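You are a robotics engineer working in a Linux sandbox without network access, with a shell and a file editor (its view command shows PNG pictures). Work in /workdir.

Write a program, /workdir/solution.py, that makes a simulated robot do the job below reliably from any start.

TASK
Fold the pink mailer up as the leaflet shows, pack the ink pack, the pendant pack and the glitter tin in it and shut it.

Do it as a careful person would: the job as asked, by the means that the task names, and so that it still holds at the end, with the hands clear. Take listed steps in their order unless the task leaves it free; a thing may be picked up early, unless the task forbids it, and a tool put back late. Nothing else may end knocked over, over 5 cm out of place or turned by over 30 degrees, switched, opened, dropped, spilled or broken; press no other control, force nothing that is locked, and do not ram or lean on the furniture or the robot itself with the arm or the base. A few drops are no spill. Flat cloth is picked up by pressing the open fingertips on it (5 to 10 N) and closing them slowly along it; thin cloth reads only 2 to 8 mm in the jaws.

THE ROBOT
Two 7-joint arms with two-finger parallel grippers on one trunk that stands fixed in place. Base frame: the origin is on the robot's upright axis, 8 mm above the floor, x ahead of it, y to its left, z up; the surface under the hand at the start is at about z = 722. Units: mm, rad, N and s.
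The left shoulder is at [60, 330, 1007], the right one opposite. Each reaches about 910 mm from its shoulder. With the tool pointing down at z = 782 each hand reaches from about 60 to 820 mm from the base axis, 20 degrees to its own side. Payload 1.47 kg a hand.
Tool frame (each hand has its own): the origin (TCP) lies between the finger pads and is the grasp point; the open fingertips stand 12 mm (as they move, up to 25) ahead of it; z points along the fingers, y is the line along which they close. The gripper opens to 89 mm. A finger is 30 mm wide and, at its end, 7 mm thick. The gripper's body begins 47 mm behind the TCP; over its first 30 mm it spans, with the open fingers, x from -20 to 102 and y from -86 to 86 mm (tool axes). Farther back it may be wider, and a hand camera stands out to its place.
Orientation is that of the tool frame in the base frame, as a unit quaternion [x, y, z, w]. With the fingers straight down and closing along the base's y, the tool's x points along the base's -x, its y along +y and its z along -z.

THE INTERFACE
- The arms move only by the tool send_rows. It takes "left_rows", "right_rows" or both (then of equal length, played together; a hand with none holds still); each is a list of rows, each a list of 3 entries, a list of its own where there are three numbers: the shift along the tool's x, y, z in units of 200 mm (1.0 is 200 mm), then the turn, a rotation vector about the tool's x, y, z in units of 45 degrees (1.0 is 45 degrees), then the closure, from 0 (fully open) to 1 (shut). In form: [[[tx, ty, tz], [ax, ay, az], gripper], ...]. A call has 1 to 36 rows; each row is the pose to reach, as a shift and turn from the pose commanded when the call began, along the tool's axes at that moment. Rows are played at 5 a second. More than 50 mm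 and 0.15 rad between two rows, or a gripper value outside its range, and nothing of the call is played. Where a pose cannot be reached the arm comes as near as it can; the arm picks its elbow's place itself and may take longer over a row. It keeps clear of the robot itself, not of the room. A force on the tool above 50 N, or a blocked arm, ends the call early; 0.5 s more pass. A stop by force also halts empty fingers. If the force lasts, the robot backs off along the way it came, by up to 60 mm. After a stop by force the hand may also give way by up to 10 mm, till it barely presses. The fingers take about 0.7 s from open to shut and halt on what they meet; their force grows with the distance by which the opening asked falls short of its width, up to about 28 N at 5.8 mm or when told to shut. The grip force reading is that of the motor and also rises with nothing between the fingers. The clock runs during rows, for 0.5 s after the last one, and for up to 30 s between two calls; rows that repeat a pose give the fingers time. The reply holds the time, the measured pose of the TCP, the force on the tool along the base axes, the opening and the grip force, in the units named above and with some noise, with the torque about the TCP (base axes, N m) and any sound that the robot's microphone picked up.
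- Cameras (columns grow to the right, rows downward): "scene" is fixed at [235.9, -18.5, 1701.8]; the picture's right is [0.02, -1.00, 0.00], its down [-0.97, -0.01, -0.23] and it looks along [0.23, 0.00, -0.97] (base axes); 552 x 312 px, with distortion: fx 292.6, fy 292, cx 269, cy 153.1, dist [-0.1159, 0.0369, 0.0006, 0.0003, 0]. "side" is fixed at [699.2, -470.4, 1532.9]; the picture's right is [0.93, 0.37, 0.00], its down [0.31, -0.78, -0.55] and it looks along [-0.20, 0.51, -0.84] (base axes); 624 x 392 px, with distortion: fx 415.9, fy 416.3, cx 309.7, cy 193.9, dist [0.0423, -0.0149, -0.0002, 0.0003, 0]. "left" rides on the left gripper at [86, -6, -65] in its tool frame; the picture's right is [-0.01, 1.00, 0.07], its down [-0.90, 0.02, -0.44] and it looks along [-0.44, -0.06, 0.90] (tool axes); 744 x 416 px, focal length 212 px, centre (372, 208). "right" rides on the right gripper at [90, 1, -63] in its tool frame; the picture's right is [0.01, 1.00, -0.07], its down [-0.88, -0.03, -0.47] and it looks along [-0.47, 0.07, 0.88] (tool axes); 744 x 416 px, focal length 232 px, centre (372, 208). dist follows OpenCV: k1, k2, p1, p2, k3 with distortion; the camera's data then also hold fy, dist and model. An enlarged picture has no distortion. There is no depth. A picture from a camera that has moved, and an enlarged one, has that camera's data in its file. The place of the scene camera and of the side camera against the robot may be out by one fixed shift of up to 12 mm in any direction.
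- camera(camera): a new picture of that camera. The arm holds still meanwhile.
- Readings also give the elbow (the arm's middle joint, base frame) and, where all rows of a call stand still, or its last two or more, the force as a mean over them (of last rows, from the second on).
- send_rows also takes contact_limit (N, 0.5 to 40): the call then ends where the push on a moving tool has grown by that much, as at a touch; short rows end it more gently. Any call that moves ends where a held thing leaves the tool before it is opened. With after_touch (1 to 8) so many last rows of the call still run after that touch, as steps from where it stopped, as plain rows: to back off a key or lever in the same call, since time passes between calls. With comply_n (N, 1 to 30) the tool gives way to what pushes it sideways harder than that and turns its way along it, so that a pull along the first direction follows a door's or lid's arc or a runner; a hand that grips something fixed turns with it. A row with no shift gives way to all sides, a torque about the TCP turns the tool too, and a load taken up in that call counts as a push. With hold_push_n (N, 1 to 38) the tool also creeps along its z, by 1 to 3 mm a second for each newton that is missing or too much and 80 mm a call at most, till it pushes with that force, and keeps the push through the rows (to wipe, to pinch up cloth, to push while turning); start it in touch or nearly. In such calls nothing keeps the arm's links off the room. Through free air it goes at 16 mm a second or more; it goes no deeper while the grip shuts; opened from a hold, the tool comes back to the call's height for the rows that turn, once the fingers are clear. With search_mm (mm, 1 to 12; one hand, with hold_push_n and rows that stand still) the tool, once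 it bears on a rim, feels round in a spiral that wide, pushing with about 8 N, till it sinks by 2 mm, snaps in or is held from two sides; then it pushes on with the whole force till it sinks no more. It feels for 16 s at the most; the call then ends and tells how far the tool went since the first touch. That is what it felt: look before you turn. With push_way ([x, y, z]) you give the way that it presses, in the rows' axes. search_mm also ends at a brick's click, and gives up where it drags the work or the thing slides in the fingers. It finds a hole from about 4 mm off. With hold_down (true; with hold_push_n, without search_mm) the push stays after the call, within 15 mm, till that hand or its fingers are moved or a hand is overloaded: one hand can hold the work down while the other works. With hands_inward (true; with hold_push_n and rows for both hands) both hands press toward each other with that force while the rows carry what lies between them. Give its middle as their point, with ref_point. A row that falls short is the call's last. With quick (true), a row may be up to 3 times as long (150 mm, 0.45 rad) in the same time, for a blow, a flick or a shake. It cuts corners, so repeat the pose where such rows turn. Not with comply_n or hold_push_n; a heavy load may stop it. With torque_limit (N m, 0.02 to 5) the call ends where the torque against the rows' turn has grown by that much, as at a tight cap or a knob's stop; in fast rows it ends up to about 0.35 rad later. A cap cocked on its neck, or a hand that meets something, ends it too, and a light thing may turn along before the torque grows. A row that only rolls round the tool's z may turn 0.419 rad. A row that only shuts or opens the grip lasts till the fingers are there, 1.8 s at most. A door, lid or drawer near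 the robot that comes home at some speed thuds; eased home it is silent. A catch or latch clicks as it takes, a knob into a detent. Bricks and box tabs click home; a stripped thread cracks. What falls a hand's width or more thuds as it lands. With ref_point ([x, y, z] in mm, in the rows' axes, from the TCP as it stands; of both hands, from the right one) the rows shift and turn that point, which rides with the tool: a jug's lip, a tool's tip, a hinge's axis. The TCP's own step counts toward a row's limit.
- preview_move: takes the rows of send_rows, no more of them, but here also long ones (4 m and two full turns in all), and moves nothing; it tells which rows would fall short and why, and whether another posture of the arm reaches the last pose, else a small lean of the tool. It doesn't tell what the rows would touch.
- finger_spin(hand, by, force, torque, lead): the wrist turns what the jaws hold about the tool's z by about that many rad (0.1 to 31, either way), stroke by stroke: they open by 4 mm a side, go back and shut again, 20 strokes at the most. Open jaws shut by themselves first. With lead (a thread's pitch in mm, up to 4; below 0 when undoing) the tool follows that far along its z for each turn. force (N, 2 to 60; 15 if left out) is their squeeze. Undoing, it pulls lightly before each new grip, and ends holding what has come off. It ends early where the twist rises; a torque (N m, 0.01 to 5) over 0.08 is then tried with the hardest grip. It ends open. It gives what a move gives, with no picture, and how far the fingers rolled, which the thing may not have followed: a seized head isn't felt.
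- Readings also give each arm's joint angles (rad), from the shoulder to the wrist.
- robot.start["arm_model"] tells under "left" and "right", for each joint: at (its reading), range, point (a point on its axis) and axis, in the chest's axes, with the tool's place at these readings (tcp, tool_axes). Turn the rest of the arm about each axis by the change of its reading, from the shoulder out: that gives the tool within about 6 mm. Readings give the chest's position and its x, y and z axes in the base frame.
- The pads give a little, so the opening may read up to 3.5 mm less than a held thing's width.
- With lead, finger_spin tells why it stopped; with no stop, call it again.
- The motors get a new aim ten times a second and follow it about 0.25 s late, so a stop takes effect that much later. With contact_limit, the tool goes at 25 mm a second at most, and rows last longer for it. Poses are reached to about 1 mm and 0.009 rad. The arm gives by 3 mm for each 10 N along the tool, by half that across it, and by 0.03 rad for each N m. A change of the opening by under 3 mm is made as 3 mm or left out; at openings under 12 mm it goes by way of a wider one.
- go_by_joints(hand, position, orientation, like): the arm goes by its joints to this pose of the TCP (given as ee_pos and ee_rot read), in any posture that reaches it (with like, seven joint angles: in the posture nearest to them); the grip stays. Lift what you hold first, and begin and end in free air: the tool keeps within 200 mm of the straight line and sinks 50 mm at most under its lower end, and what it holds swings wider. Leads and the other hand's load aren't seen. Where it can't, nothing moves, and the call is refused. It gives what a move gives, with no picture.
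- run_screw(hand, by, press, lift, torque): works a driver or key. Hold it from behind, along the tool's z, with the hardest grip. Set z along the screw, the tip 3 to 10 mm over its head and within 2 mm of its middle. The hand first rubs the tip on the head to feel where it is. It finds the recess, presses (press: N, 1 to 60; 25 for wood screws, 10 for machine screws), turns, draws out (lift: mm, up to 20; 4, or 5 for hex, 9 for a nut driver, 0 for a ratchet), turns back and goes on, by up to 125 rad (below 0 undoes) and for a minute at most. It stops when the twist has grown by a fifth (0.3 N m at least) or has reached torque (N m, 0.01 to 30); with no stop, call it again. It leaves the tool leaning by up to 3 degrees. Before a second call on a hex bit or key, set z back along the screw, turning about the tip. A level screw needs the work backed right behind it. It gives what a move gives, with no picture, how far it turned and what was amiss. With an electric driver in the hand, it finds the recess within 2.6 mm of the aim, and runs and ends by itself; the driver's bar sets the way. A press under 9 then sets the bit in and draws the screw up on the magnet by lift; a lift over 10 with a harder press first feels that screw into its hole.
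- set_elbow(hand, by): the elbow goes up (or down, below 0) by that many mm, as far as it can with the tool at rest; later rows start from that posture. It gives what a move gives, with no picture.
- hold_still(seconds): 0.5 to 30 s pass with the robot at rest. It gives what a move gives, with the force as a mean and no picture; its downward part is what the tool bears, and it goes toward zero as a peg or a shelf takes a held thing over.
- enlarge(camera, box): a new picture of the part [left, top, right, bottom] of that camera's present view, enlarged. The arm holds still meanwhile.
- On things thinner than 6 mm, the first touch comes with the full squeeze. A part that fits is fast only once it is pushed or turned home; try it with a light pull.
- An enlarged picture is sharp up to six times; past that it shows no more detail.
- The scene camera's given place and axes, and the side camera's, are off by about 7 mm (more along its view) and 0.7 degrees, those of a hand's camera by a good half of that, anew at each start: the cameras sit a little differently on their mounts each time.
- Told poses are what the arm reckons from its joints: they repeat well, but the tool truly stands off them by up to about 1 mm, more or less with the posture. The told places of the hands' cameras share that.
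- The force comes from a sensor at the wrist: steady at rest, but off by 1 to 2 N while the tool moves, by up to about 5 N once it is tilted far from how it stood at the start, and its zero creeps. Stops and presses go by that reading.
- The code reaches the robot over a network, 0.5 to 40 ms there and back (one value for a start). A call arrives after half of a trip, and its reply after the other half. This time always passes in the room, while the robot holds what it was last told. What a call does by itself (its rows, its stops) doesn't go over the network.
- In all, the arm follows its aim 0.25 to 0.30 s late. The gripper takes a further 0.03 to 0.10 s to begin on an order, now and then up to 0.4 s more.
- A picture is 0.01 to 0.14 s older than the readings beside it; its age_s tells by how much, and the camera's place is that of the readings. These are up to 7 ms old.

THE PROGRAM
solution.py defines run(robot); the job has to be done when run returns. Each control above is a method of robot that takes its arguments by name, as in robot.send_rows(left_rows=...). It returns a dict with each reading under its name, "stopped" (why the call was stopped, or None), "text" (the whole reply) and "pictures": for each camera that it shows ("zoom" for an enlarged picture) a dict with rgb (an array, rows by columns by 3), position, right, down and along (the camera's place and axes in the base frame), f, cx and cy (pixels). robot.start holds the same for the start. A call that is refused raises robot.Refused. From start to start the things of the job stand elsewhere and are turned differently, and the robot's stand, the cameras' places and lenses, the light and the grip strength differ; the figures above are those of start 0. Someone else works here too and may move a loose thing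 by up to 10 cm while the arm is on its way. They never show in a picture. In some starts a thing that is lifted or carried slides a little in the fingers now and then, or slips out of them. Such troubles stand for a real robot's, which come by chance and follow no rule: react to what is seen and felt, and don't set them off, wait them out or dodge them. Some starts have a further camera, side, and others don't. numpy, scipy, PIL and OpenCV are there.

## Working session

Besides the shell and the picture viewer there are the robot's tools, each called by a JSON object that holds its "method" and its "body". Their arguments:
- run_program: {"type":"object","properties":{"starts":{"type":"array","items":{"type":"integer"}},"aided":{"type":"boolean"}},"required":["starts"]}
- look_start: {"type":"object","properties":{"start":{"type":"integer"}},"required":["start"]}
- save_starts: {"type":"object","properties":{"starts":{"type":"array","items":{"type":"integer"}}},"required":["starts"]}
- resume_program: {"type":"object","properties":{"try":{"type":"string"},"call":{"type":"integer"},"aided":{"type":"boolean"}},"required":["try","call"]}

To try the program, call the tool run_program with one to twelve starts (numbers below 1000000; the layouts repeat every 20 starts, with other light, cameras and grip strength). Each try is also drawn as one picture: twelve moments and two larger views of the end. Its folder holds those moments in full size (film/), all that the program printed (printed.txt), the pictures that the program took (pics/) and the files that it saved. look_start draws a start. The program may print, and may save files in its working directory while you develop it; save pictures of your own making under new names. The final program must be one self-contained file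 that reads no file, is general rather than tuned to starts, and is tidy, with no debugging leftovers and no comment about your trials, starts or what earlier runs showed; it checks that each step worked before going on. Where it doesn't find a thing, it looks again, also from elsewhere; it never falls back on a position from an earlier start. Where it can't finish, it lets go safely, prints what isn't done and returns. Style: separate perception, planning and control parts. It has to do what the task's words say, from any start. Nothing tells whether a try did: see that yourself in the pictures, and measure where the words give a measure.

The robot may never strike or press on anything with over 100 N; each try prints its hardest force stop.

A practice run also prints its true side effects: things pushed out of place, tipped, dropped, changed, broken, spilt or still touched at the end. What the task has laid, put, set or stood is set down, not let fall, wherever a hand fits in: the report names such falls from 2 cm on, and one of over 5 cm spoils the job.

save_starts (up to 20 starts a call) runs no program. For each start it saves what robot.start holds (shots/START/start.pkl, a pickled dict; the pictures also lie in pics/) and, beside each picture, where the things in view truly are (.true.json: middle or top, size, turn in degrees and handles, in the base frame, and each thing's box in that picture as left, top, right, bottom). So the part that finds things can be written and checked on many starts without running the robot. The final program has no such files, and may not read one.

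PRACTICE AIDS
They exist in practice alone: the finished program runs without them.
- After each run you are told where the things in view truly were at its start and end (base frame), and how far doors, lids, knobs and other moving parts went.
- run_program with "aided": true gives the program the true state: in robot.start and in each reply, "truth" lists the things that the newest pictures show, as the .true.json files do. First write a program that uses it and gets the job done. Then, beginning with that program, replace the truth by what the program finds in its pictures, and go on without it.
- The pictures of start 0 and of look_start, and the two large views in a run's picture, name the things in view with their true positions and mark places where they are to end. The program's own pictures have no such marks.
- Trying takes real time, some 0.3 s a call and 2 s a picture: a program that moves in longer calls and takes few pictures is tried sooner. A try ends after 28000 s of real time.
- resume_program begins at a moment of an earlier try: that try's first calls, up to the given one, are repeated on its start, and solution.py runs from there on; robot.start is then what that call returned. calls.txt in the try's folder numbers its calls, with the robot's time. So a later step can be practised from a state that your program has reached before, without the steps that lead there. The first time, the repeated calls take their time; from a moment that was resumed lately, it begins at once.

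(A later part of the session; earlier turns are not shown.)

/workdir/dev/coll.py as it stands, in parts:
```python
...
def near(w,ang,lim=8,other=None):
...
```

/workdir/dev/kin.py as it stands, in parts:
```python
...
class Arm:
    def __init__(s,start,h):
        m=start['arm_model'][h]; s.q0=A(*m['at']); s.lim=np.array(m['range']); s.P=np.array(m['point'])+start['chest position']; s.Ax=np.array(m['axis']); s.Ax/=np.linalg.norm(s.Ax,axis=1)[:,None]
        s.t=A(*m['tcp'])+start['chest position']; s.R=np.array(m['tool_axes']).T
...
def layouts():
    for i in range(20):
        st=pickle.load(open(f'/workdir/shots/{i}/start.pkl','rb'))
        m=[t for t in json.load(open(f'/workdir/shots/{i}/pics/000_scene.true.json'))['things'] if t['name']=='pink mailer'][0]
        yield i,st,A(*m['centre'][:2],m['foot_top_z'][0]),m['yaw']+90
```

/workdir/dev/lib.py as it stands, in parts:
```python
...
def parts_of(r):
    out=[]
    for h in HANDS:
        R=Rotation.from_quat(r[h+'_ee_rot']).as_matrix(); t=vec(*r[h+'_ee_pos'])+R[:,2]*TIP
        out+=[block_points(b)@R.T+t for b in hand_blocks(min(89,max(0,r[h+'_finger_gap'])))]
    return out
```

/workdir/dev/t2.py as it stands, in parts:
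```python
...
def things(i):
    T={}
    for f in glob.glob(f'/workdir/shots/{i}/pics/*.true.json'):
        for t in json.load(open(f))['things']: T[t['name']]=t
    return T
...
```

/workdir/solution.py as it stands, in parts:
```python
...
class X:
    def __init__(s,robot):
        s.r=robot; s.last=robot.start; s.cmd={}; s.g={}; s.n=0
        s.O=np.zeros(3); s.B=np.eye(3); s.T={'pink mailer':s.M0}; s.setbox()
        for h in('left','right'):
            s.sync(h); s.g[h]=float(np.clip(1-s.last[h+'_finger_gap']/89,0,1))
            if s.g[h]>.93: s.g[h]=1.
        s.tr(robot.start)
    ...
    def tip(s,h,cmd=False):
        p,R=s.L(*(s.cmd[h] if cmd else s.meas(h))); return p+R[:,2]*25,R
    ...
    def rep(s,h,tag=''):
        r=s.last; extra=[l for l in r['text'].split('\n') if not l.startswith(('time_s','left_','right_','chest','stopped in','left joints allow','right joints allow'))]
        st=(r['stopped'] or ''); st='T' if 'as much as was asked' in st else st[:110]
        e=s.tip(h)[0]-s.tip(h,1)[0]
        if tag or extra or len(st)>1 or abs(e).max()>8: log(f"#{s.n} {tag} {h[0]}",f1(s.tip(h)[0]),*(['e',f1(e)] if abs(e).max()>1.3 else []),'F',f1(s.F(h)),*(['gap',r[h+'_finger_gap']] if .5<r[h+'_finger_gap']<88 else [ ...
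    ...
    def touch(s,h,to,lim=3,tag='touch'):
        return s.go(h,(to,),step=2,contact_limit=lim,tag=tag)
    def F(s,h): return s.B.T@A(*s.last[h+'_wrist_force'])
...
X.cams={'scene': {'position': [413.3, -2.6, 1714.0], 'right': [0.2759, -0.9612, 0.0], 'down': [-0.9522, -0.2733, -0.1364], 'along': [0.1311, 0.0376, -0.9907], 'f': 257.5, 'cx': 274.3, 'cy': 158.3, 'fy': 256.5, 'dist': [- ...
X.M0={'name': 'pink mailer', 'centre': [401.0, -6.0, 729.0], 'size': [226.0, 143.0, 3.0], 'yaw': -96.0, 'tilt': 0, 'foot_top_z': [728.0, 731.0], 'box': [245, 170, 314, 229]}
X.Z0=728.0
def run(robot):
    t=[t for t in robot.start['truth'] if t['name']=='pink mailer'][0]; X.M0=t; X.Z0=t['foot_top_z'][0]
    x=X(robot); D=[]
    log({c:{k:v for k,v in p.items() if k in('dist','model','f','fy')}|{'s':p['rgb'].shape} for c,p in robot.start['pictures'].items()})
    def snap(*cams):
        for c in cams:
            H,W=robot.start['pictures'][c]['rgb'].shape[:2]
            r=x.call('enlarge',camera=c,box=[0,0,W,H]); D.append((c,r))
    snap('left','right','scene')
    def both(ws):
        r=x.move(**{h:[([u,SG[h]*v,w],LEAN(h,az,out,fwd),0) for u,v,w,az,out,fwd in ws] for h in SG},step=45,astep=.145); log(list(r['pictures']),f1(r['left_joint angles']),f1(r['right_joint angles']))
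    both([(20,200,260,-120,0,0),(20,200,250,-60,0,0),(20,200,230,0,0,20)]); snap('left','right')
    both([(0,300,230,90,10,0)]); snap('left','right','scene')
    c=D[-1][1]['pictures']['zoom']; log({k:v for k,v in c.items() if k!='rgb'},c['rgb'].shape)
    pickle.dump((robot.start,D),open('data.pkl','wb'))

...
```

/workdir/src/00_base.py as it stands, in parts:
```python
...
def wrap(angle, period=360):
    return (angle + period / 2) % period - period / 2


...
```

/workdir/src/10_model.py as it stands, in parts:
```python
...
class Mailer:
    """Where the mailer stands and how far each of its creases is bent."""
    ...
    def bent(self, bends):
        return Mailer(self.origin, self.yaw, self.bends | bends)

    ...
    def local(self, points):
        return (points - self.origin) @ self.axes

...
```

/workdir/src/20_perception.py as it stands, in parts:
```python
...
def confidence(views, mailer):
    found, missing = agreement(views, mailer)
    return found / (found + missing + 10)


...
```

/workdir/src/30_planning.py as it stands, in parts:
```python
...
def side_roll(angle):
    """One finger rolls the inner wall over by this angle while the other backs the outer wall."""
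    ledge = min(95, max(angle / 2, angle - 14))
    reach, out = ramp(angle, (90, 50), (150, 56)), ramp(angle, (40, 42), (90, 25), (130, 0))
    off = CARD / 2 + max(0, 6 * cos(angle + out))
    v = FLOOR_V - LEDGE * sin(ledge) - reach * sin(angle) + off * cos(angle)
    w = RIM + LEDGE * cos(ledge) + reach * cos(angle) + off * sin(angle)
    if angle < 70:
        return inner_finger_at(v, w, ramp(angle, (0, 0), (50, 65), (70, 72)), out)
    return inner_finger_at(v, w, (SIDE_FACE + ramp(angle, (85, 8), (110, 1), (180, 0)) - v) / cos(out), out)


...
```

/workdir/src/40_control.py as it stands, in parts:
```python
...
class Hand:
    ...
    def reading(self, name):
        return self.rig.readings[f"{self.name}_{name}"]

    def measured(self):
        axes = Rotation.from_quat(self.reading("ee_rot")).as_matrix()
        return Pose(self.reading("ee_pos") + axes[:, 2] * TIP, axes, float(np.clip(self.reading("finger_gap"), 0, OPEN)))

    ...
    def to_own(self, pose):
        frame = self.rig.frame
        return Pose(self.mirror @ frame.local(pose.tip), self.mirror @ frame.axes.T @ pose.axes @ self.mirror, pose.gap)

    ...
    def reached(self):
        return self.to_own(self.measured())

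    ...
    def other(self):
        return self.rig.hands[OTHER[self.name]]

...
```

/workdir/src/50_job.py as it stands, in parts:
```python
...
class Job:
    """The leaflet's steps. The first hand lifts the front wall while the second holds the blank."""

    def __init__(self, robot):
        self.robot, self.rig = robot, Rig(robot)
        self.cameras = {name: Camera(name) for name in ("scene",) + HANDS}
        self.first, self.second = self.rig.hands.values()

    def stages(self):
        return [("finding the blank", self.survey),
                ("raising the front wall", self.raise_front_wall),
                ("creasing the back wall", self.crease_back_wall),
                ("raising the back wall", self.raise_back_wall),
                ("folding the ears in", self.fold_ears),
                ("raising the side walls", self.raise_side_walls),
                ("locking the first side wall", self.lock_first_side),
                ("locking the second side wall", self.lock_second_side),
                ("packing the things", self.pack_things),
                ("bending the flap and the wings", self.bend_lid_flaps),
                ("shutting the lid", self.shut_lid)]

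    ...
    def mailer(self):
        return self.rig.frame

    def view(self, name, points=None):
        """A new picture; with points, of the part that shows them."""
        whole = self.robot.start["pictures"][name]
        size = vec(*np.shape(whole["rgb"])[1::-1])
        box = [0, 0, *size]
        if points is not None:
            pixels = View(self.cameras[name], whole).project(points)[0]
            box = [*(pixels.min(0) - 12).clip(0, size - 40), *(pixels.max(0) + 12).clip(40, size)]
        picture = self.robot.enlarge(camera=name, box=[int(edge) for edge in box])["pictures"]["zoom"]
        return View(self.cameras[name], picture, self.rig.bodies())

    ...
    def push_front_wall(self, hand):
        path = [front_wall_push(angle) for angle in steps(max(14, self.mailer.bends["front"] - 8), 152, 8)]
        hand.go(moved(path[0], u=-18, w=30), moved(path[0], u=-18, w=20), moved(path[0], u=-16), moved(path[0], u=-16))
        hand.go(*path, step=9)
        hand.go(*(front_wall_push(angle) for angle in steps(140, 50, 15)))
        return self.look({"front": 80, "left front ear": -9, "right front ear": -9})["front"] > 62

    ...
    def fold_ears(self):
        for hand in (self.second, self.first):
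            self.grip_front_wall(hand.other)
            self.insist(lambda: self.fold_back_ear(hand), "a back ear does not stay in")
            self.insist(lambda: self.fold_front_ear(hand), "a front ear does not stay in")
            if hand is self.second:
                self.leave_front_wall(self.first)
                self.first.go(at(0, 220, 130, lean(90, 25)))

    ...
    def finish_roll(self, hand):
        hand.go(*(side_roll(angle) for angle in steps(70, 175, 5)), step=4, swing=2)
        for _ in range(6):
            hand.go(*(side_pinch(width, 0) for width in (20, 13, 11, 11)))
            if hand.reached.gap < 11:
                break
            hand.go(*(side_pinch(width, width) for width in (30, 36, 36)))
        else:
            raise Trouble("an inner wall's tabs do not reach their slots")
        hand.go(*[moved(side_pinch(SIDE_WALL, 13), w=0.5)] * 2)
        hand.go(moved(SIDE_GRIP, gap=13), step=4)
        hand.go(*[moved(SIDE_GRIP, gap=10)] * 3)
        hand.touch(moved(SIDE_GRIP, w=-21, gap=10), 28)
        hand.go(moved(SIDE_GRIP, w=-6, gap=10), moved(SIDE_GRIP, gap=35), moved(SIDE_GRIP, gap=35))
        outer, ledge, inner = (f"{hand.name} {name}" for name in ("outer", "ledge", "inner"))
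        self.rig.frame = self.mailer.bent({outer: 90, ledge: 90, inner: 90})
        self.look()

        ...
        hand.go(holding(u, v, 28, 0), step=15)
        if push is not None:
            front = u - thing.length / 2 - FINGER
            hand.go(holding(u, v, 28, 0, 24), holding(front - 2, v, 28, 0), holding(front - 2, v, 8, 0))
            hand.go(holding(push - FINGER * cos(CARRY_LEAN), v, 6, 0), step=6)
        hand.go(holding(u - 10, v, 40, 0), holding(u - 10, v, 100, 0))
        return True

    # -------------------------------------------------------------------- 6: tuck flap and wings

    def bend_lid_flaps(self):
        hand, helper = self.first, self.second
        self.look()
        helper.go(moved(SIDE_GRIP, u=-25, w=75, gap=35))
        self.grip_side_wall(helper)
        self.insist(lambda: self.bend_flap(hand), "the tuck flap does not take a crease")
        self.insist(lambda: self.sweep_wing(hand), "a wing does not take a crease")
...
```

```bash
cd /workdir/dev && cat > hooks.py <<'E'


# ---- dev hooks
import pickle, base64, traceback, time, inspect
LOG=open('log.txt','w')
def log(*a): print(*a,file=LOG,flush=True)
f1=lambda v: ','.join('%.1f'%a for a in v)
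f0=lambda v: ','.join('%.0f'%a for a in v)
TRUE={'front wall':'front','back wall':'back','lid':'lid','tuck flap':'flap'}
for _h in HANDS: TRUE|={f'{_h} {a}':f'{_h} {b}' for a,b in(('front ear',)*2,('back ear',)*2,('outer wall','outer'),('wall top','ledge'),('inner wall','inner'),('lid wing','wing'))}
SH={v:''.join(w[0] for w in k.split()).upper() for k,v in TRUE.items()}
class Spy:
    def __init__(s,robot,n=0,start=None):
        s.r,s.n,s.T,s.Refused,s.D=robot,n,{},robot.Refused,[]; s.start=dict(robot.start)
        if start: s.start['pictures']={c:dict(p,rgb=np.zeros(p['rgb'],np.uint8)) for c,p in start.items()}
    def __getattr__(s,name):
        def call(**k):
            s.n+=1; r=getattr(s.r,name)(**k)
            for t in r.get('truth') or []: s.T[t['name'].replace('pink mailer ','')]=t
            return r
        return call
def where():
    return next((f.function for f in inspect.stack(0)[2:] if hasattr(Job,f.function) and f.function not in('both','look','insist')),'')
def _play(self,hands,rows,options,_f=Rig.play):
    try: return _f(self,hands,rows,options)
    finally:
        r=self.readings; extra=[l for l in r['text'].split('\n') if not l.startswith(('time_s','left_','right_','chest','stopped in','left joints allow','right joints allow'))]
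        st=r['stopped'] or ''; st='TOUCH' if 'as much as was asked' in st else st.replace('the held thing left the tool; the commanded pose is now the measured one','LEFT')[:120]
        for h,p in zip(hands,rows[-1]):
            e=h.reached.tip-h.to_own(p).tip
            log(f"  #{self.robot.n} {where()} {h.name[0]}",f0(h.reached.tip),*(['e',f1(e)] if abs(e).max()>1.5 else []),'F',f0(h.force),*(['gap',h.reading('finger_gap')] if .5<h.reading('finger_gap')<88 else []),*(['oF',f0(h.other.force)] if abs(h.other.force).max()>3 else []),st,' '.join(extra)[:200])
Rig.play=_play
def _view(self,name,points=None,_f=Job.view):
    v=_f(self,name,points); v.n=self.robot.n; return v
Job.view=_view
def report(job,tag):
    T=job.robot.T; m=job.mailer; out=[]
    if 'pink mailer' in T:
        t=T['pink mailer']; out=['err',f1(-m.local(vec(*t['centre']))[:2]),'%.1f'%wrap(m.yaw-t['yaw']-90,180)]
    tr={TRUE[k]:t.get('now') for k,t in T.items() if k in TRUE}
    log(f'#{job.robot.n} LOOK {tag}',f0(m.origin),'%.1f'%m.yaw,*out,*[f"{SH[k]}={b:.0f}"+(f"/{tr[k]:.0f}" if tr.get(k) is not None else '') for k,b in m.bends.items() if k in SH and (k in job.exp or abs(b-(b if tr.get(k) is None else tr[k]))>4.5)])
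def slim(v): return dict(cam=v.camera.name,n=v.n,parts=v.robot_parts,pic=dict(position=v.position,right=v.axes[:,0],down=v.axes[:,1],along=v.axes[:,2],f=v.f,cx=v.centre[0]+.5,cy=v.centre[1]+.5))
def _views(self,expected=None,_f=Job.views):
    self.vs=_f(self,expected); return self.vs
Job.views=_views
mstate=lambda m:(m.origin,m.yaw,dict(m.bends))
def _look(self,expected=None,*a,_f=Job.look,**k):
    self.robot.T.clear(); before=mstate(self.mailer); self.exp=expected or {}
    try: return _f(self,expected,*a,**k)
    finally:
        report(self,where()+' c%.2f'%confidence(self.vs,self.mailer))
        self.robot.D.append(dict(n=self.robot.n,where=where(),before=before,expected=self.exp,after=mstate(self.mailer),views=[slim(v) for v in self.vs],truth=dict(self.robot.T)))
Job.look=_look
def _stages(self,_f=Job.stages):
    def wrapped(i,name,fn):
        def go():
            log(f'== {i} {name} call {self.robot.n} t={self.rig.readings["time_s"]} first={self.first.name}')
            STATES[i]=dict(n=self.robot.n,m=mstate(self.mailer),first=self.first.name,cams={k:dict(vars(c)) for k,c in self.cameras.items()},aims={k:tuple(h.aim) for k,h in self.rig.hands.items()},
                readings={k:v for k,v in self.rig.readings.items() if k not in('pictures','truth','arm_model')},start={c:dict(p,rgb=p['rgb'].shape) for c,p in self.robot.start['pictures'].items()})
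            if i>=LAST: raise SystemExit
            try: fn()
            except Exception: log(traceback.format_exc()[-600:]); raise
            if i==0: self.exp={}; report(self,'survey'); log('  ',self.robot.T.get('pink mailer',{}).get('foot_top_z'),*[f1(c.error) for c in self.cameras.values()])
        return name,go
    if RESUME:
        S=RESUME; self.rig.frame=Mailer(*S['m']); self.first=self.rig.hands[S['first']]; self.second=self.first.other
        for k,c in S['cams'].items(): vars(self.cameras[k]).update(c)
        for k,a in S['aims'].items(): self.rig.hands[k].aim=Pose(*a)
    return [wrapped(i,*s) for i,s in enumerate(_f(self)) if i>=FIRST]
Job.stages=_stages
STATES={}
def run(robot,_f=run):
    global RESUME
    RESUME=RESUME and pickle.loads(base64.b64decode(RESUME))
    spy=Spy(robot,RESUME['n'],RESUME['start']) if RESUME else Spy(robot)
    if RESUME: spy.start|=RESUME['readings']
    try: _f(spy)
    except SystemExit: pass
    except Exception: log(traceback.format_exc()[-600:])
    pickle.dump((STATES,spy.D),open('data.pkl','wb'))
E
cat > build.py <<'E'
"""build.py final | dev [last_stage] | resume RUN STAGE [last_stage]"""
import sys,glob,pickle,base64
src='\n\n'.join(open(f).read() for f in sorted(glob.glob('/workdir/src/*.py'))); a=sys.argv[1:]
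if a[0]!='final':
    src+=open('/workdir/dev/hooks.py').read()
    if a[0]=='dev': src+=f"RESUME=None; FIRST=0; LAST={a[1] if len(a)>1 else 99}\n"
    else:
        S=pickle.load(open(f'/workdir/runs/{a[1]}/data.pkl','rb'))[0][int(a[2])]; print('call',S['n'])
        src+=f"RESUME={base64.b64encode(pickle.dumps(S))!r}; FIRST={a[2]}; LAST={a[3] if len(a)>3 else 99}\n"
compile(src,'solution.py','exec'); open('/workdir/solution.py','w').write(src)
E
cat > dry.py <<'E'
"""Kinematic dry run of the job: catches code errors, hand-hand/table/panel contacts of the non-finger parts and joint limits."""
from lib import *
import lib,coll,kin,inspect
class Fake:
    class Refused(Exception): pass
    def __init__(s,st):
        s.start=st; s.r={k:v for k,v in st.items()}; s.t=0; s.n=0; s.rows=[]
    def send_rows(s,left_rows=None,right_rows=None,**k):
        s.n+=1; base={h:(vec(*s.r[h+'_ee_pos']),Rotation.from_quat(s.r[h+'_ee_rot']).as_matrix()) for h in HANDS}; s.t+=.5+.2*len(left_rows or right_rows)
        fr=[f for f in inspect.stack(0) if f.filename.endswith('50_job.py') and f.function!='both'][0]; s.r=dict(s.r,stopped=None,text='')
        for i in range(len(left_rows or right_rows)):
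            for h,rows in(('left',left_rows),('right',right_rows)):
                if rows:
                    p,R=base[h]; p1=p+R@rows[i][0]*200; R1=Rotation.from_matrix(R)*Rotation.from_rotvec(vec(*rows[i][1])*45,degrees=True)
                    assert np.linalg.norm(p1-s.r[h+'_ee_pos'])<50 and (Rotation.from_quat(s.r[h+'_ee_rot']).inv()*R1).magnitude()<.15
                    s.r[h+'_ee_pos'],s.r[h+'_ee_rot'],s.r[h+'_finger_gap']=p1,R1.as_quat(),max(89*(1-rows[i][2]),s.thick)
                    s.job.rig.readings=s.r; s.rows.append((f'{fr.function}:{fr.lineno}',h,{n:x.measured() for n,x in s.job.rig.hands.items()},s.job.mailer))
                    if 'contact_limit' in k and s.job.rig.hands[h].reached.tip[2]<=3: s.r['stopped']=f'row {i+1}'; return s.r
        return s.r
def dry(i):
    _,st,O,yaw=LAY[i]; f=Fake(st); f.thick=0; job=f.job=Job(f); M=Mailer(O,yaw)
    T={t['name']:t for g in glob.glob(f'/workdir/shots/{i}/pics/*.true.json') for t in json.load(open(g))['things']}
    job.view=lambda *a:None; lib.sweep_for_mailer=lambda *a:(1,M); lib.learn_colours=lambda *a:0; lib.calibrate=lambda *a:M
    lib.spot_thing=lambda v,t,*a:Sighting(1,vec(*T[t.name]['centre'][:2],O[2]),T[t.name]['yaw'])
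    def look(e=None,*a,**k): job.rig.frame=job.mailer.bent(e or {}); return job.mailer.bends
    job.look=look; pk=job.pack
    def pack(t): f.thick=t.width; r=pk(t); f.thick=7; return r
    job.pack=pack; job.is_packed=lambda *a:True
    for k,(n,fn) in enumerate(job.stages()): f.thick=3 if k<6 else 7; fn()
    return f
LAY=list(kin.layouts())
if sys.argv[1]=='c':
    f=dry(int(sys.argv[2])); print(f.n,'calls',f.t,'s',f.job.first.name); out={}
    for w,h,P,m in f.rows:
        wp=lambda p:(m.local(p.tip),m.axes.T@p.axes,1-p.gap/89)
        ang={''.join(x[0] for x in k.replace('outer','o w').replace('ledge','w t').replace('inner','i w').replace('wing','l w').split()).upper():v for k,v in m.bends.items() if ' ' in k}|dict(FW=m.bends['front'],BW=m.bends['back'],L=m.bends['lid'],TF=m.bends['flap'])
        far=np.linalg.norm(P['left'].tip-P['right'].tip)>260
        for k,d in coll.near(wp(P[h]),ang,4,None if far else wp(P[OTHER[h]])).items():
            if not k.startswith(('tip','fing')) or 'other' in k: out.setdefault((w,h[0]),set()).add(k.replace('+','').replace('-',''))
    for k,v in out.items(): print(*k,*sorted(v))
else:
    for i in map(int,sys.argv[2:]) if sys.argv[2:] else range(20):
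        f=dry(i); arms={h:kin.Arm(f.start,h) for h in HANDS}; q={h:arms[h].q0.copy() for h in HANDS}; bad={}; rng={h:[0,0] for h in HANDS}
        for w,h,P,m in f.rows:
            q[h],e=arms[h].ik(P[h].tip-P[h].axes[:,2]*25,P[h].axes,q[h],free7=True); a=np.degrees(q[h][6]); rng[h]=[min(rng[h][0],round(a)),max(rng[h][1],round(a))]
            if e>.01 or abs(a)>172: bad[w+h[0]]=round(float(e),2) if e>.01 else round(a)
        print(i,f.job.first.name,rng,bad)
E
time python3 dry.py c 1; time python3 dry.py k
```

```text
Traceback (most recent call last):
  File "/workdir/dev/dry.py", line 33, in <module>
    f=dry(int(sys.argv[2])); print(f.n,'calls',f.t,'s',f.job.first.name); out={}
  File "/workdir/dev/dry.py", line 29, in dry
    for k,(n,fn) in enumerate(job.stages()): f.thick=3 if k<6 else 7; fn()
                                                                      ~~^^
  File "/workdir/src/50_job.py", line 380, in bend_lid_flaps
    self.grip_front_wall(hand)
    ~~~~~~~~~~~~~~~~~~~~^^^^^^
  File "/workdir/src/50_job.py", line 151, in grip_front_wall
    self.insist(attempt, "the front wall could not be gripped")
    ~~~~~~~~~~~^^^^^^^^^^^^^^^^^^^^^^^^^^^^^^^^^^^^^^^^^^^^^^^^
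  File "/workdir/src/50_job.py", line 63, in insist
    raise Trouble(failure)
lib.Trouble: the front wall could not be gripped

real	0m1.790s
user	0m1.547s
sys	0m0.243s
Traceback (most recent call last):
  File "/workdir/dev/dry.py", line 43, in <module>
    f=dry(i); arms={h:kin.Arm(f.start,h) for h in HANDS}; q={h:arms[h].q0.copy() for h in HANDS}; bad={}; rng={h:[0,0] for h in HANDS}
  File "/workdir/dev/dry.py", line 29, in dry
    for k,(n,fn) in enumerate(job.stages()): f.thick=3 if k<6 else 7; fn()
                                                                      ~~^^
  File "/workdir/src/50_job.py", line 380, in bend_lid_flaps
    self.grip_front_wall(hand)
    ~~~~~~~~~~~~~~~~~~~~^^^^^^
  File "/workdir/src/50_job.py", line 151, in grip_front_wall
    self.insist(attempt, "the front wall could not be gripped")
    ~~~~~~~~~~~^^^^^^^^^^^^^^^^^^^^^^^^^^^^^^^^^^^^^^^^^^^^^^^^
  File "/workdir/src/50_job.py", line 63, in insist
    raise Trouble(failure)
lib.Trouble: the front wall could not be gripped

real	0m1.481s
user	0m1.556s
sys	0m0.115s
```

```bash
cd /workdir/dev && sed -i "s/max(89\*(1-rows\[i\]\[2\]),s.thick)/max(89*(1-rows[i][2]),s.thick or {'grip_side_wall':9,'finish_roll':9,'attempt':3}.get(fr.function,0))/; s/f.thick=7; return r/f.thick=0; return r/; s/f.thick=3 if k<6 else 7; fn()/fn()/" dry.py && time python3 dry.py c 1; time python3 dry.py k
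```

```text
213 calls 456.2999999999998 s right
attempt:145 r knuck:FW
attempt:182 l knuck:LLW
fold_back_ear:207 l knuck:L
fold_back_ear:207 r knuck:L
start_roll:271 l cam:LLW
lock_first_side:254 r knuck:L knuck:RLW
finish_roll:274 l cam:LLW
finish_roll:276 l knuck:LFE
finish_roll:285 l body:LFE
lock_first_side:257 r knuck:L knuck:RLW knuck:TF
finish_roll:276 r knuck:RFE
finish_roll:285 r body:RFE
set_in:355 r knuck:RIW knuck:ROW knuck:RWT
set_in:356 r knuck:RFE knuck:RIW knuck:ROW knuck:RWT
set_in:355 l body:FW knuck:FW knuck:LFE knuck:LIW knuck:LOW knuck:LWT
set_in:356 l body:FW knuck:FW knuck:LFE knuck:LIW knuck:LOW knuck:LWT
set_in:360 l knuck:FW
set_in:361 l body:FW knuck:FW knuck:LIW knuck:LWT
bend_flap:388 r body:RLW knuck:RLW
bend_flap:389 r knuck:RLW
sweep_wing:397 r knuck:RLW
pinch_wing:403 r body:RLW knuck:RLW
pinch_wing:404 r body:RLW knuck:L knuck:RLW
bend_lid_flaps:375 r body:RLW knuck:L knuck:RLW
sweep_wing:397 l knuck:LLW
pinch_wing:403 l knuck:LLW
pinch_wing:404 l knuck:L knuck:LLW
shut_lid:418 l knuck:L knuck:LLW
shut_lid:424 l knuck:L knuck:LLW
shut_lid:424 r body:L body:TF cam:L cam:RLW cam:TF knuck:TF
shut_lid:427 r body:L body:TF brk:TF cam:L cam:RLW cam:TF knuck:L knuck:TF
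shut_lid:428 r block:L block:TF body:L body:TF brk:TF cam:L cam:RLW cam:TF knuck:L knuck:TF
shut_lid:429 r block:TF body:L body:TF brk:TF cam:L cam:RLW cam:TF knuck:L knuck:TF
0 right {'left': [-187, 224], 'right': [-137, 159]} {'attempt:234r': 0.04, 'attempt:239r': 0.03, 'lock_first_side:258r': 0.02, 'start_roll:269r': 0.01, 'start_roll:270r': 0.04, 'pick_up:331l': 0.41, 'pick_up:338l': 0.51, 'pick_up:339l': 0.35, 'pick_up:342l': 1.06, 'pick_up:343l': 0.06, 'pack:319l': -174, 'pick_up:323l': -177}
1 right {'left': [-144, 1323], 'right': [-227, 215]} {'pick_up:331r': 215, 'pick_up:338r': 212, 'pick_up:339r': 212, 'pick_up:342r': 213, 'pick_up:343r': 175, 'pick_up:331l': 1.41, 'pick_up:338l': 1.26, 'pick_up:339l': 1.26, 'pick_up:342l': 1.33, 'pick_up:343l': 2.16, 'set_in:349l': 2.25, 'set_in:351l': 2.25, 'set_in:355l': 2.4, 'set_in:356l': 2.44, 'set_in:357l': 2.47, 'set_in:360l': 2.42, 'set_in:361l': 3.65, 'set_in:362l': 2.51, 'pack:319l': 2.37, 'pick_up:323l': 2.89, 'bend_lid_flaps:370l': 2.43, 'grip_side_wall:292l': 2.44, 'bend_flap:388r': -227, 'bend_flap:389r': -179, 'bend_lid_flaps:378l': 2.45, 'bend_lid_flaps:379l': 2.03, 'sweep_wing:396l': 1.35, 'sweep_wing:397l': 1.77, 'sweep_wing:398l': 1.84, 'pinch_wing:402l': 1.78, 'pinch_wing:403l': 1.79, 'pinch_wing:404l': 1.75, 'shut_lid:418l': 2.48, 'shut_lid:421r': 0.01, 'shut_lid:424l': 2.69, 'shut_lid:425l': 2.69, 'shut_lid:426l': 2.69, 'shut_lid:430l': 1.94}
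2 left {'left': [-173, 225], 'right': [-209, 217]} {'raise_front_wall:116l': -173, 'pick_up:331r': 217, 'pick_up:338r': 214, 'pick_up:339r': 214, 'pick_up:342r': 216, 'pick_up:343r': 175, 'pick_up:331l': 225, 'pick_up:338l': 223, 'pick_up:339l': 223, 'pick_up:342l': 224, 'pick_up:343l': 177, 'bend_lid_flaps:379r': 0.95, 'sweep_wing:396r': 1.31, 'sweep_wing:397r': 1.38, 'sweep_wing:398r': 1.25, 'pinch_wing:402r': 1.43, 'pinch_wing:403r': 1.54, 'pinch_wing:404r': 1.54, 'shut_lid:418r': 1.82, 'shut_lid:424r': 1.97, 'shut_lid:425r': 1.97, 'shut_lid:426r': 1.92, 'shut_lid:430r': 0.65}
3 left {'left': [-148, 306], 'right': [-140, 273]} {'pick_up:331r': 273, 'pick_up:338r': 271, 'pick_up:339r': 271, 'pick_up:342r': 272, 'pick_up:343r': 174, 'pick_up:331l': 252, 'pick_up:338l': 251, 'pick_up:339l': 251, 'pick_up:342l': 251, 'pick_up:343l': 174, 'set_in:351l': 173, 'set_in:362l': 174, 'bend_flap:384l': 214, 'bend_flap:387l': 216, 'bend_flap:388l': 178, 'bend_flap:390l': 213, 'sweep_wing:396l': 240, 'sweep_wing:397l': 206, 'sweep_wing:398l': 209, 'pinch_wing:402l': 201, 'pinch_wing:403l': 202, 'pinch_wing:404l': 204, 'bend_lid_flaps:375l': 202, 'bend_lid_flaps:376l': 257, 'attempt:144l': 264, 'attempt:145l': 263, 'leave_front_wall:154l': 263, 'leave_front_wall:155l': 273, 'shut_lid:417l': 276, 'shut_lid:421l': 299, 'shut_lid:422l': 298, 'shut_lid:424l': 306, 'shut_lid:427l': 304, 'shut_lid:428l': 303, 'shut_lid:429l': 306, 'shut_lid:430l': 248}
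4 right {'left': [-138, 256], 'right': [-283, 143]} {'attempt:234r': 0.01, 'attempt:239r': 0.11, 'start_roll:269r': 0.06, 'pick_up:331r': 0.78, 'pick_up:338r': 0.57, 'pick_up:339r': 0.57, 'pick_up:342r': 0.7, 'pick_up:343r': 1.27, 'set_in:349r': 1.78, 'set_in:351r': 1.82, 'set_in:355r': 1.84, 'set_in:356r': 1.84, 'set_in:357r': 1.81, 'set_in:362r': 1.79, 'pack:319r': 1.78, 'pick_up:331l': 196, 'pick_up:338l': 196, 'pick_up:339l': 196, 'pick_up:342l': 196, 'pick_up:343l': 173, 'set_in:351l': 188, 'set_in:355l': 187, 'set_in:356l': 187, 'set_in:357l': 190, 'set_in:362l': 198, 'pack:319l': 177, 'bend_lid_flaps:370l': 197, 'grip_side_wall:292l': 189, 'bend_flap:384r': 0.68, 'bend_flap:387r': 0.7, 'bend_flap:388r': 2.13, 'bend_flap:389r': 2.37, 'bend_flap:390r': 1.67, 'sweep_wing:396r': 1.39, 'sweep_wing:397r': 2.43, 'sweep_wing:398r': 2.27, 'pinch_wing:402r': 2.49, 'pinch_wing:403r': 2.65, 'pinch_wing:404r': 2.7, 'bend_lid_flaps:375r': 2.7, 'bend_lid_flaps:376r': 2.02, 'bend_lid_flaps:378l': 189, 'bend_lid_flaps:379l': 175, 'attempt:144r': 2.34, 'attempt:145r': 2.36, 'sweep_wing:396l': 255, 'sweep_wing:397l': 223, 'sweep_wing:398l': 225, 'pinch_wing:402l': 222, 'pinch_wing:403l': 221, 'pinch_wing:404l': 223, 'leave_front_wall:154r': 2.39, 'leave_front_wall:155r': 2.35, 'shut_lid:417r': 2.3, 'shut_lid:418l': 176, 'shut_lid:421r': 1.61, 'shut_lid:422r': 1.54, 'shut_lid:424r': 1.61, 'shut_lid:427r': 1.63, 'shut_lid:428r': 1.63, 'shut_lid:429r': 1.66, 'shut_lid:430r': 1.4, 'shut_lid:430l': 248}
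5 left {'left': [-149, 227], 'right': [-139, 200]} {'pick_up:331r': 200, 'pick_up:338r': 197, 'pick_up:339r': 197, 'pick_up:342r': 198, 'pick_up:343r': 0.37, 'set_in:349r': 0.25, 'pick_up:331l': 227, 'pick_up:338l': 226, 'pick_up:339l': 226, 'pick_up:342l': 226, 'pick_up:343l': 173}
6 right {'left': [-133, 407], 'right': [-140, 242]} {'pick_up:331r': 242, 'pick_up:338r': 240, 'pick_up:339r': 240, 'pick_up:342r': 240, 'pick_up:343r': 172, 'pick_up:331l': 0.53, 'pick_up:338l': 0.78, 'pick_up:339l': 0.52, 'pick_up:342l': 0.58, 'pick_up:343l': 0.01, 'set_in:349l': 0.1}
7 left {'left': [-156, 274], 'right': [-150, 209]} {'pick_up:331r': 0.02, 'pick_up:338r': 204, 'pick_up:339r': 204, 'pick_up:342r': 204, 'pick_up:343r': 173, 'pick_up:331l': 0.56, 'pick_up:338l': 0.61, 'pick_up:339l': 0.66, 'pick_up:342l': 0.6, 'pick_up:343l': 2.13, 'set_in:349l': 2.25, 'set_in:351l': 2.36, 'set_in:355l': 2.36, 'set_in:356l': 2.36, 'set_in:357l': 2.38, 'set_in:362l': 2.45, 'pack:319l': 2.29, 'bend_flap:384l': 1.75, 'bend_flap:387l': 1.83, 'bend_flap:388l': 2.51, 'bend_flap:389l': 2.39, 'bend_flap:390l': 1.65, 'sweep_wing:396l': 1.22, 'sweep_wing:397l': 1.69, 'sweep_wing:398l': 1.63, 'pinch_wing:402l': 1.52, 'pinch_wing:403l': 1.67, 'pinch_wing:404l': 1.63, 'bend_lid_flaps:375l': 1.66, 'bend_lid_flaps:376l': 1.86, 'attempt:144l': 1.95, 'attempt:145l': 1.94, 'leave_front_wall:154l': 1.94, 'leave_front_wall:155l': 1.98, 'shut_lid:417l': 2.01, 'shut_lid:421l': 1.92, 'shut_lid:422l': 1.88, 'shut_lid:424l': 2.13, 'shut_lid:427l': 2.07, 'shut_lid:428l': 2.05, 'shut_lid:429l': 2.13, 'shut_lid:430l': 1.85}
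8 left {'left': [-134, 146], 'right': [-3916, 109]} {'attempt:181r': 0.04, 'attempt:182r': 2.18, 'attempt:183r': 1.41, 'attempt:184r': 1.92, 'fold_back_ear:204r': 2.02, 'fold_back_ear:207r': 3.83, 'fold_back_ear:208r': 4.28, 'fold_front_ear:214r': 3.39, 'fold_front_ear:215r': 1.7, 'fold_front_ear:216r': 1.68, 'attempt:144r': 1.71, 'attempt:145r': 1.68, 'attempt:234l': 0.08, 'attempt:235r': 1.64, 'attempt:236l': 0.03, 'attempt:237r': 1.68, 'leave_front_wall:154r': 1.68, 'leave_front_wall:155r': 1.75, 'raise_side_walls:225r': 1.7, 'attempt:234r': 1.63, 'attempt:236r': 1.51, 'attempt:238r': 1.59, 'attempt:239r': 1.95, 'start_roll:269r': 1.52, 'start_roll:270r': 1.58, 'start_roll:271r': 1.72, 'finish_roll:274r': 2.04, 'finish_roll:276r': 2.04, 'finish_roll:282r': 2.04, 'finish_roll:283r': 2.16, 'finish_roll:284r': 2.16, 'finish_roll:285r': 2.15, 'finish_roll:286r': 2.16, 'grip_side_wall:292r': 2.16, 'finish_roll:274l': 0.02, 'finish_roll:283l': 0.04, 'finish_roll:284l': 0.04, 'finish_roll:285l': 0.05, 'finish_roll:286l': 0.04, 'lock_second_side:264l': 0.04, 'lock_second_side:264r': 2.16, 'lock_second_side:265l': 0.06, 'lock_second_side:265r': 2.24, 'pick_up:323r': 2.17, 'pick_up:331r': 0.91, 'pick_up:338r': 0.99, 'pick_up:339r': 0.99, 'pick_up:342r': 0.96, 'pick_up:343r': 2.04, 'set_in:349r': 2.13, 'set_in:351r': 2.16, 'set_in:355r': 2.15, 'set_in:356r': 2.15, 'set_in:357r': 2.18, 'set_in:362r': 2.25, 'pack:319r': 2.24, 'pick_up:331l': 0.27, 'pick_up:338l': 0.16, 'pick_up:339l': 0.17, 'pick_up:342l': 0.24, 'pick_up:343l': 0.17, 'set_in:351l': 0.4, 'set_in:355l': 0.4, 'set_in:356l': 0.4, 'set_in:357l': 0.4, 'set_in:360l': 0.45, 'set_in:361l': 0.36, 'set_in:362l': 0.41, 'pack:319l': 0.21, 'bend_lid_flaps:370r': 2.25, 'bend_flap:388l': 0.02, 'bend_lid_flaps:378r': 2.16, 'bend_lid_flaps:379r':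 1.71, 'sweep_wing:396r': 0.92, 'sweep_wing:397r': 1.22, 'sweep_wing:398r': 1.24, 'pinch_wing:402r': 1.05, 'pinch_wing:403r': 1.13, 'pinch_wing:404r': 1.15, 'shut_lid:418r': 1.57, 'shut_lid:424r': 1.61, 'shut_lid:425r': 1.6, 'shut_lid:426r': 1.47, 'shut_lid:430r': 1.73}
9 right {'left': [-147, 2994], 'right': [-159, 293]} {'attempt:181l': 0.03, 'pick_up:331r': 293, 'pick_up:338r': 291, 'pick_up:339r': 291, 'pick_up:342r': 292, 'pick_up:343r': 173, 'pick_up:331l': 3.58, 'pick_up:338l': 1.92, 'pick_up:339l': 2.07, 'pick_up:342l': 2.11, 'pick_up:343l': 2.15, 'set_in:349l': 2.24, 'set_in:351l': 2.62, 'set_in:355l': 3.71, 'set_in:356l': 3.44, 'set_in:357l': 2.97, 'set_in:360l': 3.63, 'set_in:361l': 2.29, 'set_in:362l': 2.27, 'pack:319l': 2.26, 'pick_up:323l': 2.53, 'bend_lid_flaps:370l': 2.19, 'grip_side_wall:292l': 2.77, 'bend_lid_flaps:378l': 3.09, 'bend_lid_flaps:379l': 3.78, 'sweep_wing:396l': 1.33, 'sweep_wing:397l': 2.24, 'sweep_wing:398l': 2.1, 'pinch_wing:402l': 2.61, 'pinch_wing:403l': 2.37, 'pinch_wing:404l': 2.41, 'shut_lid:418l': 2.23, 'shut_lid:424l': 2.36, 'shut_lid:425l': 2.39, 'shut_lid:426l': 2.31, 'shut_lid:430l': 1.31}
10 right {'left': [-140, 202], 'right': [-146, 158]} {'attempt:181l': 0.02, 'start_roll:269r': 0.02, 'finish_roll:274r': 0.09, 'finish_roll:276r': 0.08, 'finish_roll:282r': 0.08, 'finish_roll:283r': 0.15, 'finish_roll:284r': 0.15, 'finish_roll:285r': 0.15, 'finish_roll:286r': 0.15, 'lock_second_side:264r': 0.15, 'lock_second_side:265r': 0.18, 'set_in:351r': 0.49, 'set_in:355r': 0.49, 'set_in:356r': 0.49, 'set_in:357r': 0.49, 'set_in:362r': 0.51, 'pack:319r': 0.1, 'pick_up:331l': 0.09, 'pick_up:338l': 0.09, 'pick_up:339l': 0.12, 'pick_up:342l': 0.15, 'pick_up:343l': 173}
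11 right {'left': [-1152, 460], 'right': [-231, 246]} {'pick_up:331r': 246, 'pick_up:338r': 244, 'pick_up:339r': 244, 'pick_up:342r': 245, 'pick_up:343r': 174, 'pick_up:331l': 0.4, 'pick_up:338l': 0.45, 'pick_up:339l': 0.48, 'pick_up:342l': 0.44, 'pick_up:343l': 0.09, 'set_in:349l': -948, 'set_in:351l': -923, 'set_in:355l': -926, 'set_in:356l': -926, 'set_in:357l': -920, 'set_in:360l': 2.47, 'set_in:361l': 3.55, 'set_in:362l': -911, 'pack:319l': -941, 'pick_up:323l': 2.57, 'bend_lid_flaps:370l': -926, 'grip_side_wall:292l': -946, 'bend_flap:388r': 0.02, 'bend_flap:389r': -174, 'bend_lid_flaps:378l': -946, 'bend_lid_flaps:379l': -1077, 'sweep_wing:396l': -1016, 'sweep_wing:397l': -1043, 'sweep_wing:398l': -1042, 'pinch_wing:402l': -1047, 'pinch_wing:403l': -1046, 'pinch_wing:404l': -1045, 'shut_lid:418l': -1120, 'shut_lid:421r': 0.11, 'shut_lid:422r': 0.12, 'shut_lid:424l': -1152, 'shut_lid:424r': 0.07, 'shut_lid:425l': -1152, 'shut_lid:426l': -1149, 'shut_lid:427r': 0.08, 'shut_lid:428r': 0.08, 'shut_lid:429r': 0.07, 'shut_lid:430l': -1024}
12 right {'left': [-59249, 100], 'right': [-142, 187]} {'attempt:181l': 0.1, 'fold_ears:198r': 174, 'attempt:234r': 0.6, 'attempt:236r': 0.12, 'attempt:239r': 0.07, 'start_roll:269r': 0.02, 'pick_up:331r': 175, 'pick_up:338r': 174, 'pick_up:339r': 174, 'pick_up:342r': 174, 'pick_up:331l': 0.2, 'pick_up:338l': 0.16, 'pick_up:339l': 0.76, 'pick_up:342l': 0.15, 'pick_up:343l': 4.79, 'set_in:349l': 3.1, 'set_in:351l': 2.77, 'set_in:355l': 3.13, 'set_in:356l': 3.3, 'set_in:357l': 3.45, 'set_in:362l': 3.05, 'pack:319l': 4.0, 'bend_lid_flaps:370l': 3.28, 'grip_side_wall:292l': 3.6, 'bend_lid_flaps:378l': 4.12, 'bend_lid_flaps:379l': 3.31, 'attempt:144r': 179, 'attempt:145r': 179, 'sweep_wing:396l': 1.18, 'sweep_wing:397l': 1.18, 'sweep_wing:398l':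 1.22, 'pinch_wing:402l': 1.39, 'pinch_wing:403l': 1.39, 'pinch_wing:404l': 1.42, 'leave_front_wall:154r': 179, 'leave_front_wall:155r': 179, 'shut_lid:418l': 1.6, 'shut_lid:424l': 1.72, 'shut_lid:424r': 187, 'shut_lid:425l': 1.73, 'shut_lid:426l': 1.69, 'shut_lid:427r': 187, 'shut_lid:428r': 187, 'shut_lid:429r': 182, 'shut_lid:430l': 0.63, 'shut_lid:430r': 177}
13 left {'left': [-139, 139], 'right': [-9925, 223]} {'attempt:181r': 0.08, 'attempt:182r': 0.04, 'finish_roll:274l': 0.91, 'pick_up:331r': 0.1, 'pick_up:338r': 0.04, 'pick_up:339r': 0.04, 'pick_up:342r': 0.05, 'pick_up:343r': 2.17, 'set_in:349r': 2.24, 'set_in:351r': 2.19, 'set_in:355r': 2.2, 'set_in:356r': 2.2, 'set_in:357r': 2.24, 'set_in:362r': 2.33, 'pack:319r': 2.31, 'pick_up:331l': 0.02, 'pick_up:338l': 0.46, 'pick_up:339l': 0.33, 'pick_up:342l': 0.35, 'pick_up:343l': 0.04, 'set_in:351l': 0.28, 'set_in:355l': 0.29, 'set_in:356l': 0.29, 'set_in:357l': 0.28, 'set_in:360l': 0.32, 'set_in:361l': 0.26, 'set_in:362l': 0.29, 'pack:319l': 0.07, 'bend_lid_flaps:370r': 2.36, 'grip_side_wall:292r': 2.37, 'bend_lid_flaps:378r': 2.45, 'bend_lid_flaps:379r': 2.79, 'sweep_wing:396r': 4.76, 'sweep_wing:397r': 4.07, 'sweep_wing:398r': 4.47, 'pinch_wing:402r': 4.66, 'pinch_wing:403r': 4.43, 'pinch_wing:404r': 4.23, 'shut_lid:418r': 4.05, 'shut_lid:421l': 0.45, 'shut_lid:422l': 0.48, 'shut_lid:424l': 0.27, 'shut_lid:424r': 4.51, 'shut_lid:425r': 2.18, 'shut_lid:426r': 2.09, 'shut_lid:427l': 0.26, 'shut_lid:428l': 0.26, 'shut_lid:429l': 0.3, 'shut_lid:430l': 0.08, 'shut_lid:430r': 1.49}
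14 right {'left': [-170, 208], 'right': [-152, 202]} {'pick_up:331r': 202, 'pick_up:338r': 200, 'pick_up:339r': 200, 'pick_up:342r': 200, 'pick_up:343r': 174, 'pick_up:331l': 0.58, 'pick_up:338l': 0.46, 'pick_up:339l': 0.81, 'pick_up:342l': 1.54, 'pick_up:343l': 174}
15 left {'left': [-138, 160], 'right': [-145, 219]} {'attempt:181r': 0.63, 'attempt:182r': 1.97, 'attempt:183r': 0.75, 'attempt:184r': 0.01, 'attempt:234l': 0.12, 'attempt:144l': 0.06, 'attempt:145l': 0.02, 'attempt:237l': 0.02, 'leave_front_wall:154l': 0.02, 'leave_front_wall:155l': 0.02, 'lock_first_side:249l': 0.08, 'lock_first_side:250l': 0.08, 'lock_first_side:251l': 0.08, 'lock_first_side:254l': 0.08, 'lock_first_side:257l': 0.1, 'finish_roll:274l': 0.28, 'finish_roll:276l': 0.27, 'finish_roll:282l': 0.27, 'finish_roll:283l': 0.33, 'finish_roll:284l': 0.33, 'finish_roll:285l': 0.34, 'finish_roll:286l': 0.33, 'lock_second_side:264l': 0.33, 'lock_second_side:265l': 0.18, 'pick_up:331r': 0.29, 'pick_up:338r': 0.22, 'pick_up:339r': 0.68, 'pick_up:342r': 0.36, 'pick_up:343r': 173, 'pick_up:331l': 0.71, 'pick_up:338l': 0.53, 'pick_up:339l': 0.6, 'pick_up:342l': 0.74, 'pick_up:343l': 0.3, 'set_in:351l': 0.7, 'set_in:355l': 0.7, 'set_in:356l': 0.7, 'set_in:357l': 0.7, 'set_in:360l': 0.75, 'set_in:361l': 0.67, 'set_in:362l': 0.72, 'pack:319l': 0.14, 'set_in:349l': 0.02, 'shut_lid:421l': 0.64, 'shut_lid:422l': 0.64, 'shut_lid:424l': 0.61, 'shut_lid:427l': 0.6, 'shut_lid:428l': 0.59, 'shut_lid:429l': 0.63, 'shut_lid:430l': 0.01}
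16 left {'left': [-145, 432], 'right': [-138, 158]} {'finish_roll:274r': 0.02, 'pick_up:331r': 0.51, 'pick_up:338r': 0.47, 'pick_up:339r': 0.59, 'pick_up:342r': 0.73, 'pick_up:343r': 0.2, 'pick_up:331l': 1.13, 'pick_up:338l': 1.17, 'pick_up:339l': 1.13, 'pick_up:342l': 1.16, 'pick_up:343l': 0.28, 'set_in:349l': 2.33, 'set_in:351l': 0.13, 'set_in:355l': 2.24, 'set_in:356l': 2.28, 'set_in:357l': 2.34, 'set_in:360l': 2.65, 'set_in:361l': 3.52, 'set_in:362l': 3.5, 'pack:319l': 2.8, 'pick_up:323l': 2.31}
17 left {'left': [-141, 213], 'right': [-5072, 109]} {'attempt:181r': 0.34, 'attempt:182r': 2.2, 'attempt:183r': 1.49, 'attempt:184r': 1.94, 'fold_back_ear:204r': 2.04, 'fold_back_ear:207r': 3.84, 'fold_back_ear:208r': 4.44, 'fold_front_ear:214r': 2.13, 'fold_front_ear:215r': 1.84, 'fold_front_ear:216r': 1.81, 'attempt:144r': 1.77, 'attempt:145r': 1.7, 'attempt:235r': 1.66, 'attempt:237r': 1.7, 'leave_front_wall:154r': 1.7, 'leave_front_wall:155r': 1.77, 'raise_side_walls:225r': 1.69, 'attempt:234r': 1.55, 'attempt:236r': 1.66, 'attempt:238r': 1.68, 'attempt:239r': 2.09, 'start_roll:269r': 1.68, 'start_roll:270r': 1.7, 'start_roll:271r': 1.71, 'finish_roll:274r': 2.07, 'finish_roll:276r': 2.08, 'finish_roll:282r': 2.08, 'finish_roll:283r': 2.2, 'finish_roll:284r': 2.2, 'finish_roll:285r': 2.18, 'finish_roll:286r': 2.2, 'grip_side_wall:292r': 2.2, 'lock_second_side:264r': 2.2, 'lock_second_side:265r': 2.3, 'pick_up:323r': 2.21, 'pick_up:331r': 2.1, 'pick_up:338r': 2.01, 'pick_up:339r': 2.01, 'pick_up:342r': 2.05, 'pick_up:343r': 2.1, 'set_in:349r': 2.2, 'set_in:351r': 2.17, 'set_in:355r': 2.16, 'set_in:356r': 2.16, 'set_in:357r': 2.18, 'set_in:362r': 2.25, 'pack:319r': 2.3, 'pick_up:331l': 0.25, 'pick_up:338l': 0.42, 'pick_up:339l': 0.34, 'pick_up:342l': 0.22, 'pick_up:343l':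 176, 'bend_lid_flaps:370r': 2.28, 'bend_lid_flaps:378r': 2.2, 'bend_lid_flaps:379r': 1.76, 'sweep_wing:396r': 1.03, 'sweep_wing:397r': 1.25, 'sweep_wing:398r': 1.36, 'pinch_wing:402r': 1.16, 'pinch_wing:403r': 1.13, 'pinch_wing:404r': 1.12, 'shut_lid:418r': 1.45, 'shut_lid:424r': 1.49, 'shut_lid:425r': 1.49, 'shut_lid:426r': 1.49, 'shut_lid:430r': 1.87}
18 right {'left': [-347, 217], 'right': [-141, 268]} {'attempt:181l': 0.14, 'attempt:182l': 0.04, 'attempt:184l': 1.44, 'attempt:144r': 0.11, 'attempt:145r': 222, 'fold_back_ear:204l': 1.63, 'fold_back_ear:207l': 2.08, 'fold_back_ear:208l': 1.85, 'fold_front_ear:214l': 3.22, 'fold_front_ear:215l': 1.61, 'fold_front_ear:216l': 1.6, 'leave_front_wall:154r': 223, 'leave_front_wall:155r': 175, 'attempt:144l': 1.59, 'attempt:145l': 1.56, 'fold_back_ear:207r': 0.05, 'fold_back_ear:208r': 0.28, 'fold_front_ear:216r': 0.3, 'attempt:234r': 0.08, 'attempt:235l': 1.48, 'attempt:236r': 0.01, 'attempt:237l': 1.56, 'attempt:239r': 0.01, 'raise_side_walls:223r': 0.01, 'leave_front_wall:154l': 1.57, 'leave_front_wall:155l': 1.63, 'raise_side_walls:225l': 1.62, 'attempt:234l': 1.26, 'attempt:236l': 1.18, 'attempt:238l': 1.35, 'attempt:239l': 1.77, 'start_roll:269l': 1.24, 'start_roll:270l': 1.35, 'start_roll:271l': 1.47, 'finish_roll:274l': 1.94, 'finish_roll:276l': 1.95, 'finish_roll:282l': 1.95, 'finish_roll:283l': 2.03, 'finish_roll:284l': 2.03, 'finish_roll:285l': 2.01, 'finish_roll:286l': 2.03, 'grip_side_wall:292l': 2.03, 'lock_second_side:264l': 2.03, 'lock_second_side:265l': 2.16, 'pick_up:331r': 0.45, 'pick_up:338r': 0.37, 'pick_up:339r': 236, 'pick_up:342r': 268, 'pick_up:343r': 182, 'pick_up:323l': 2.06, 'pick_up:331l': 212, 'pick_up:338l': 212, 'pick_up:339l': 212, 'pick_up:342l': 212, 'pick_up:343l': 0.02, 'bend_flap:390r':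 0.03, 'sweep_wing:396l': 0.03}
19 left {'left': [-149, 240], 'right': [-127, 128]} {'finish_roll:274l': 0.02, 'pick_up:331l': 240, 'pick_up:338l': 239, 'pick_up:339l': 239, 'pick_up:342l': 239, 'pick_up:343l': 175}
real	0m5.908s
user	0m5.652s
sys	0m0.223s

real	1m30.331s
user	1m29.704s
sys	0m0.426s
```

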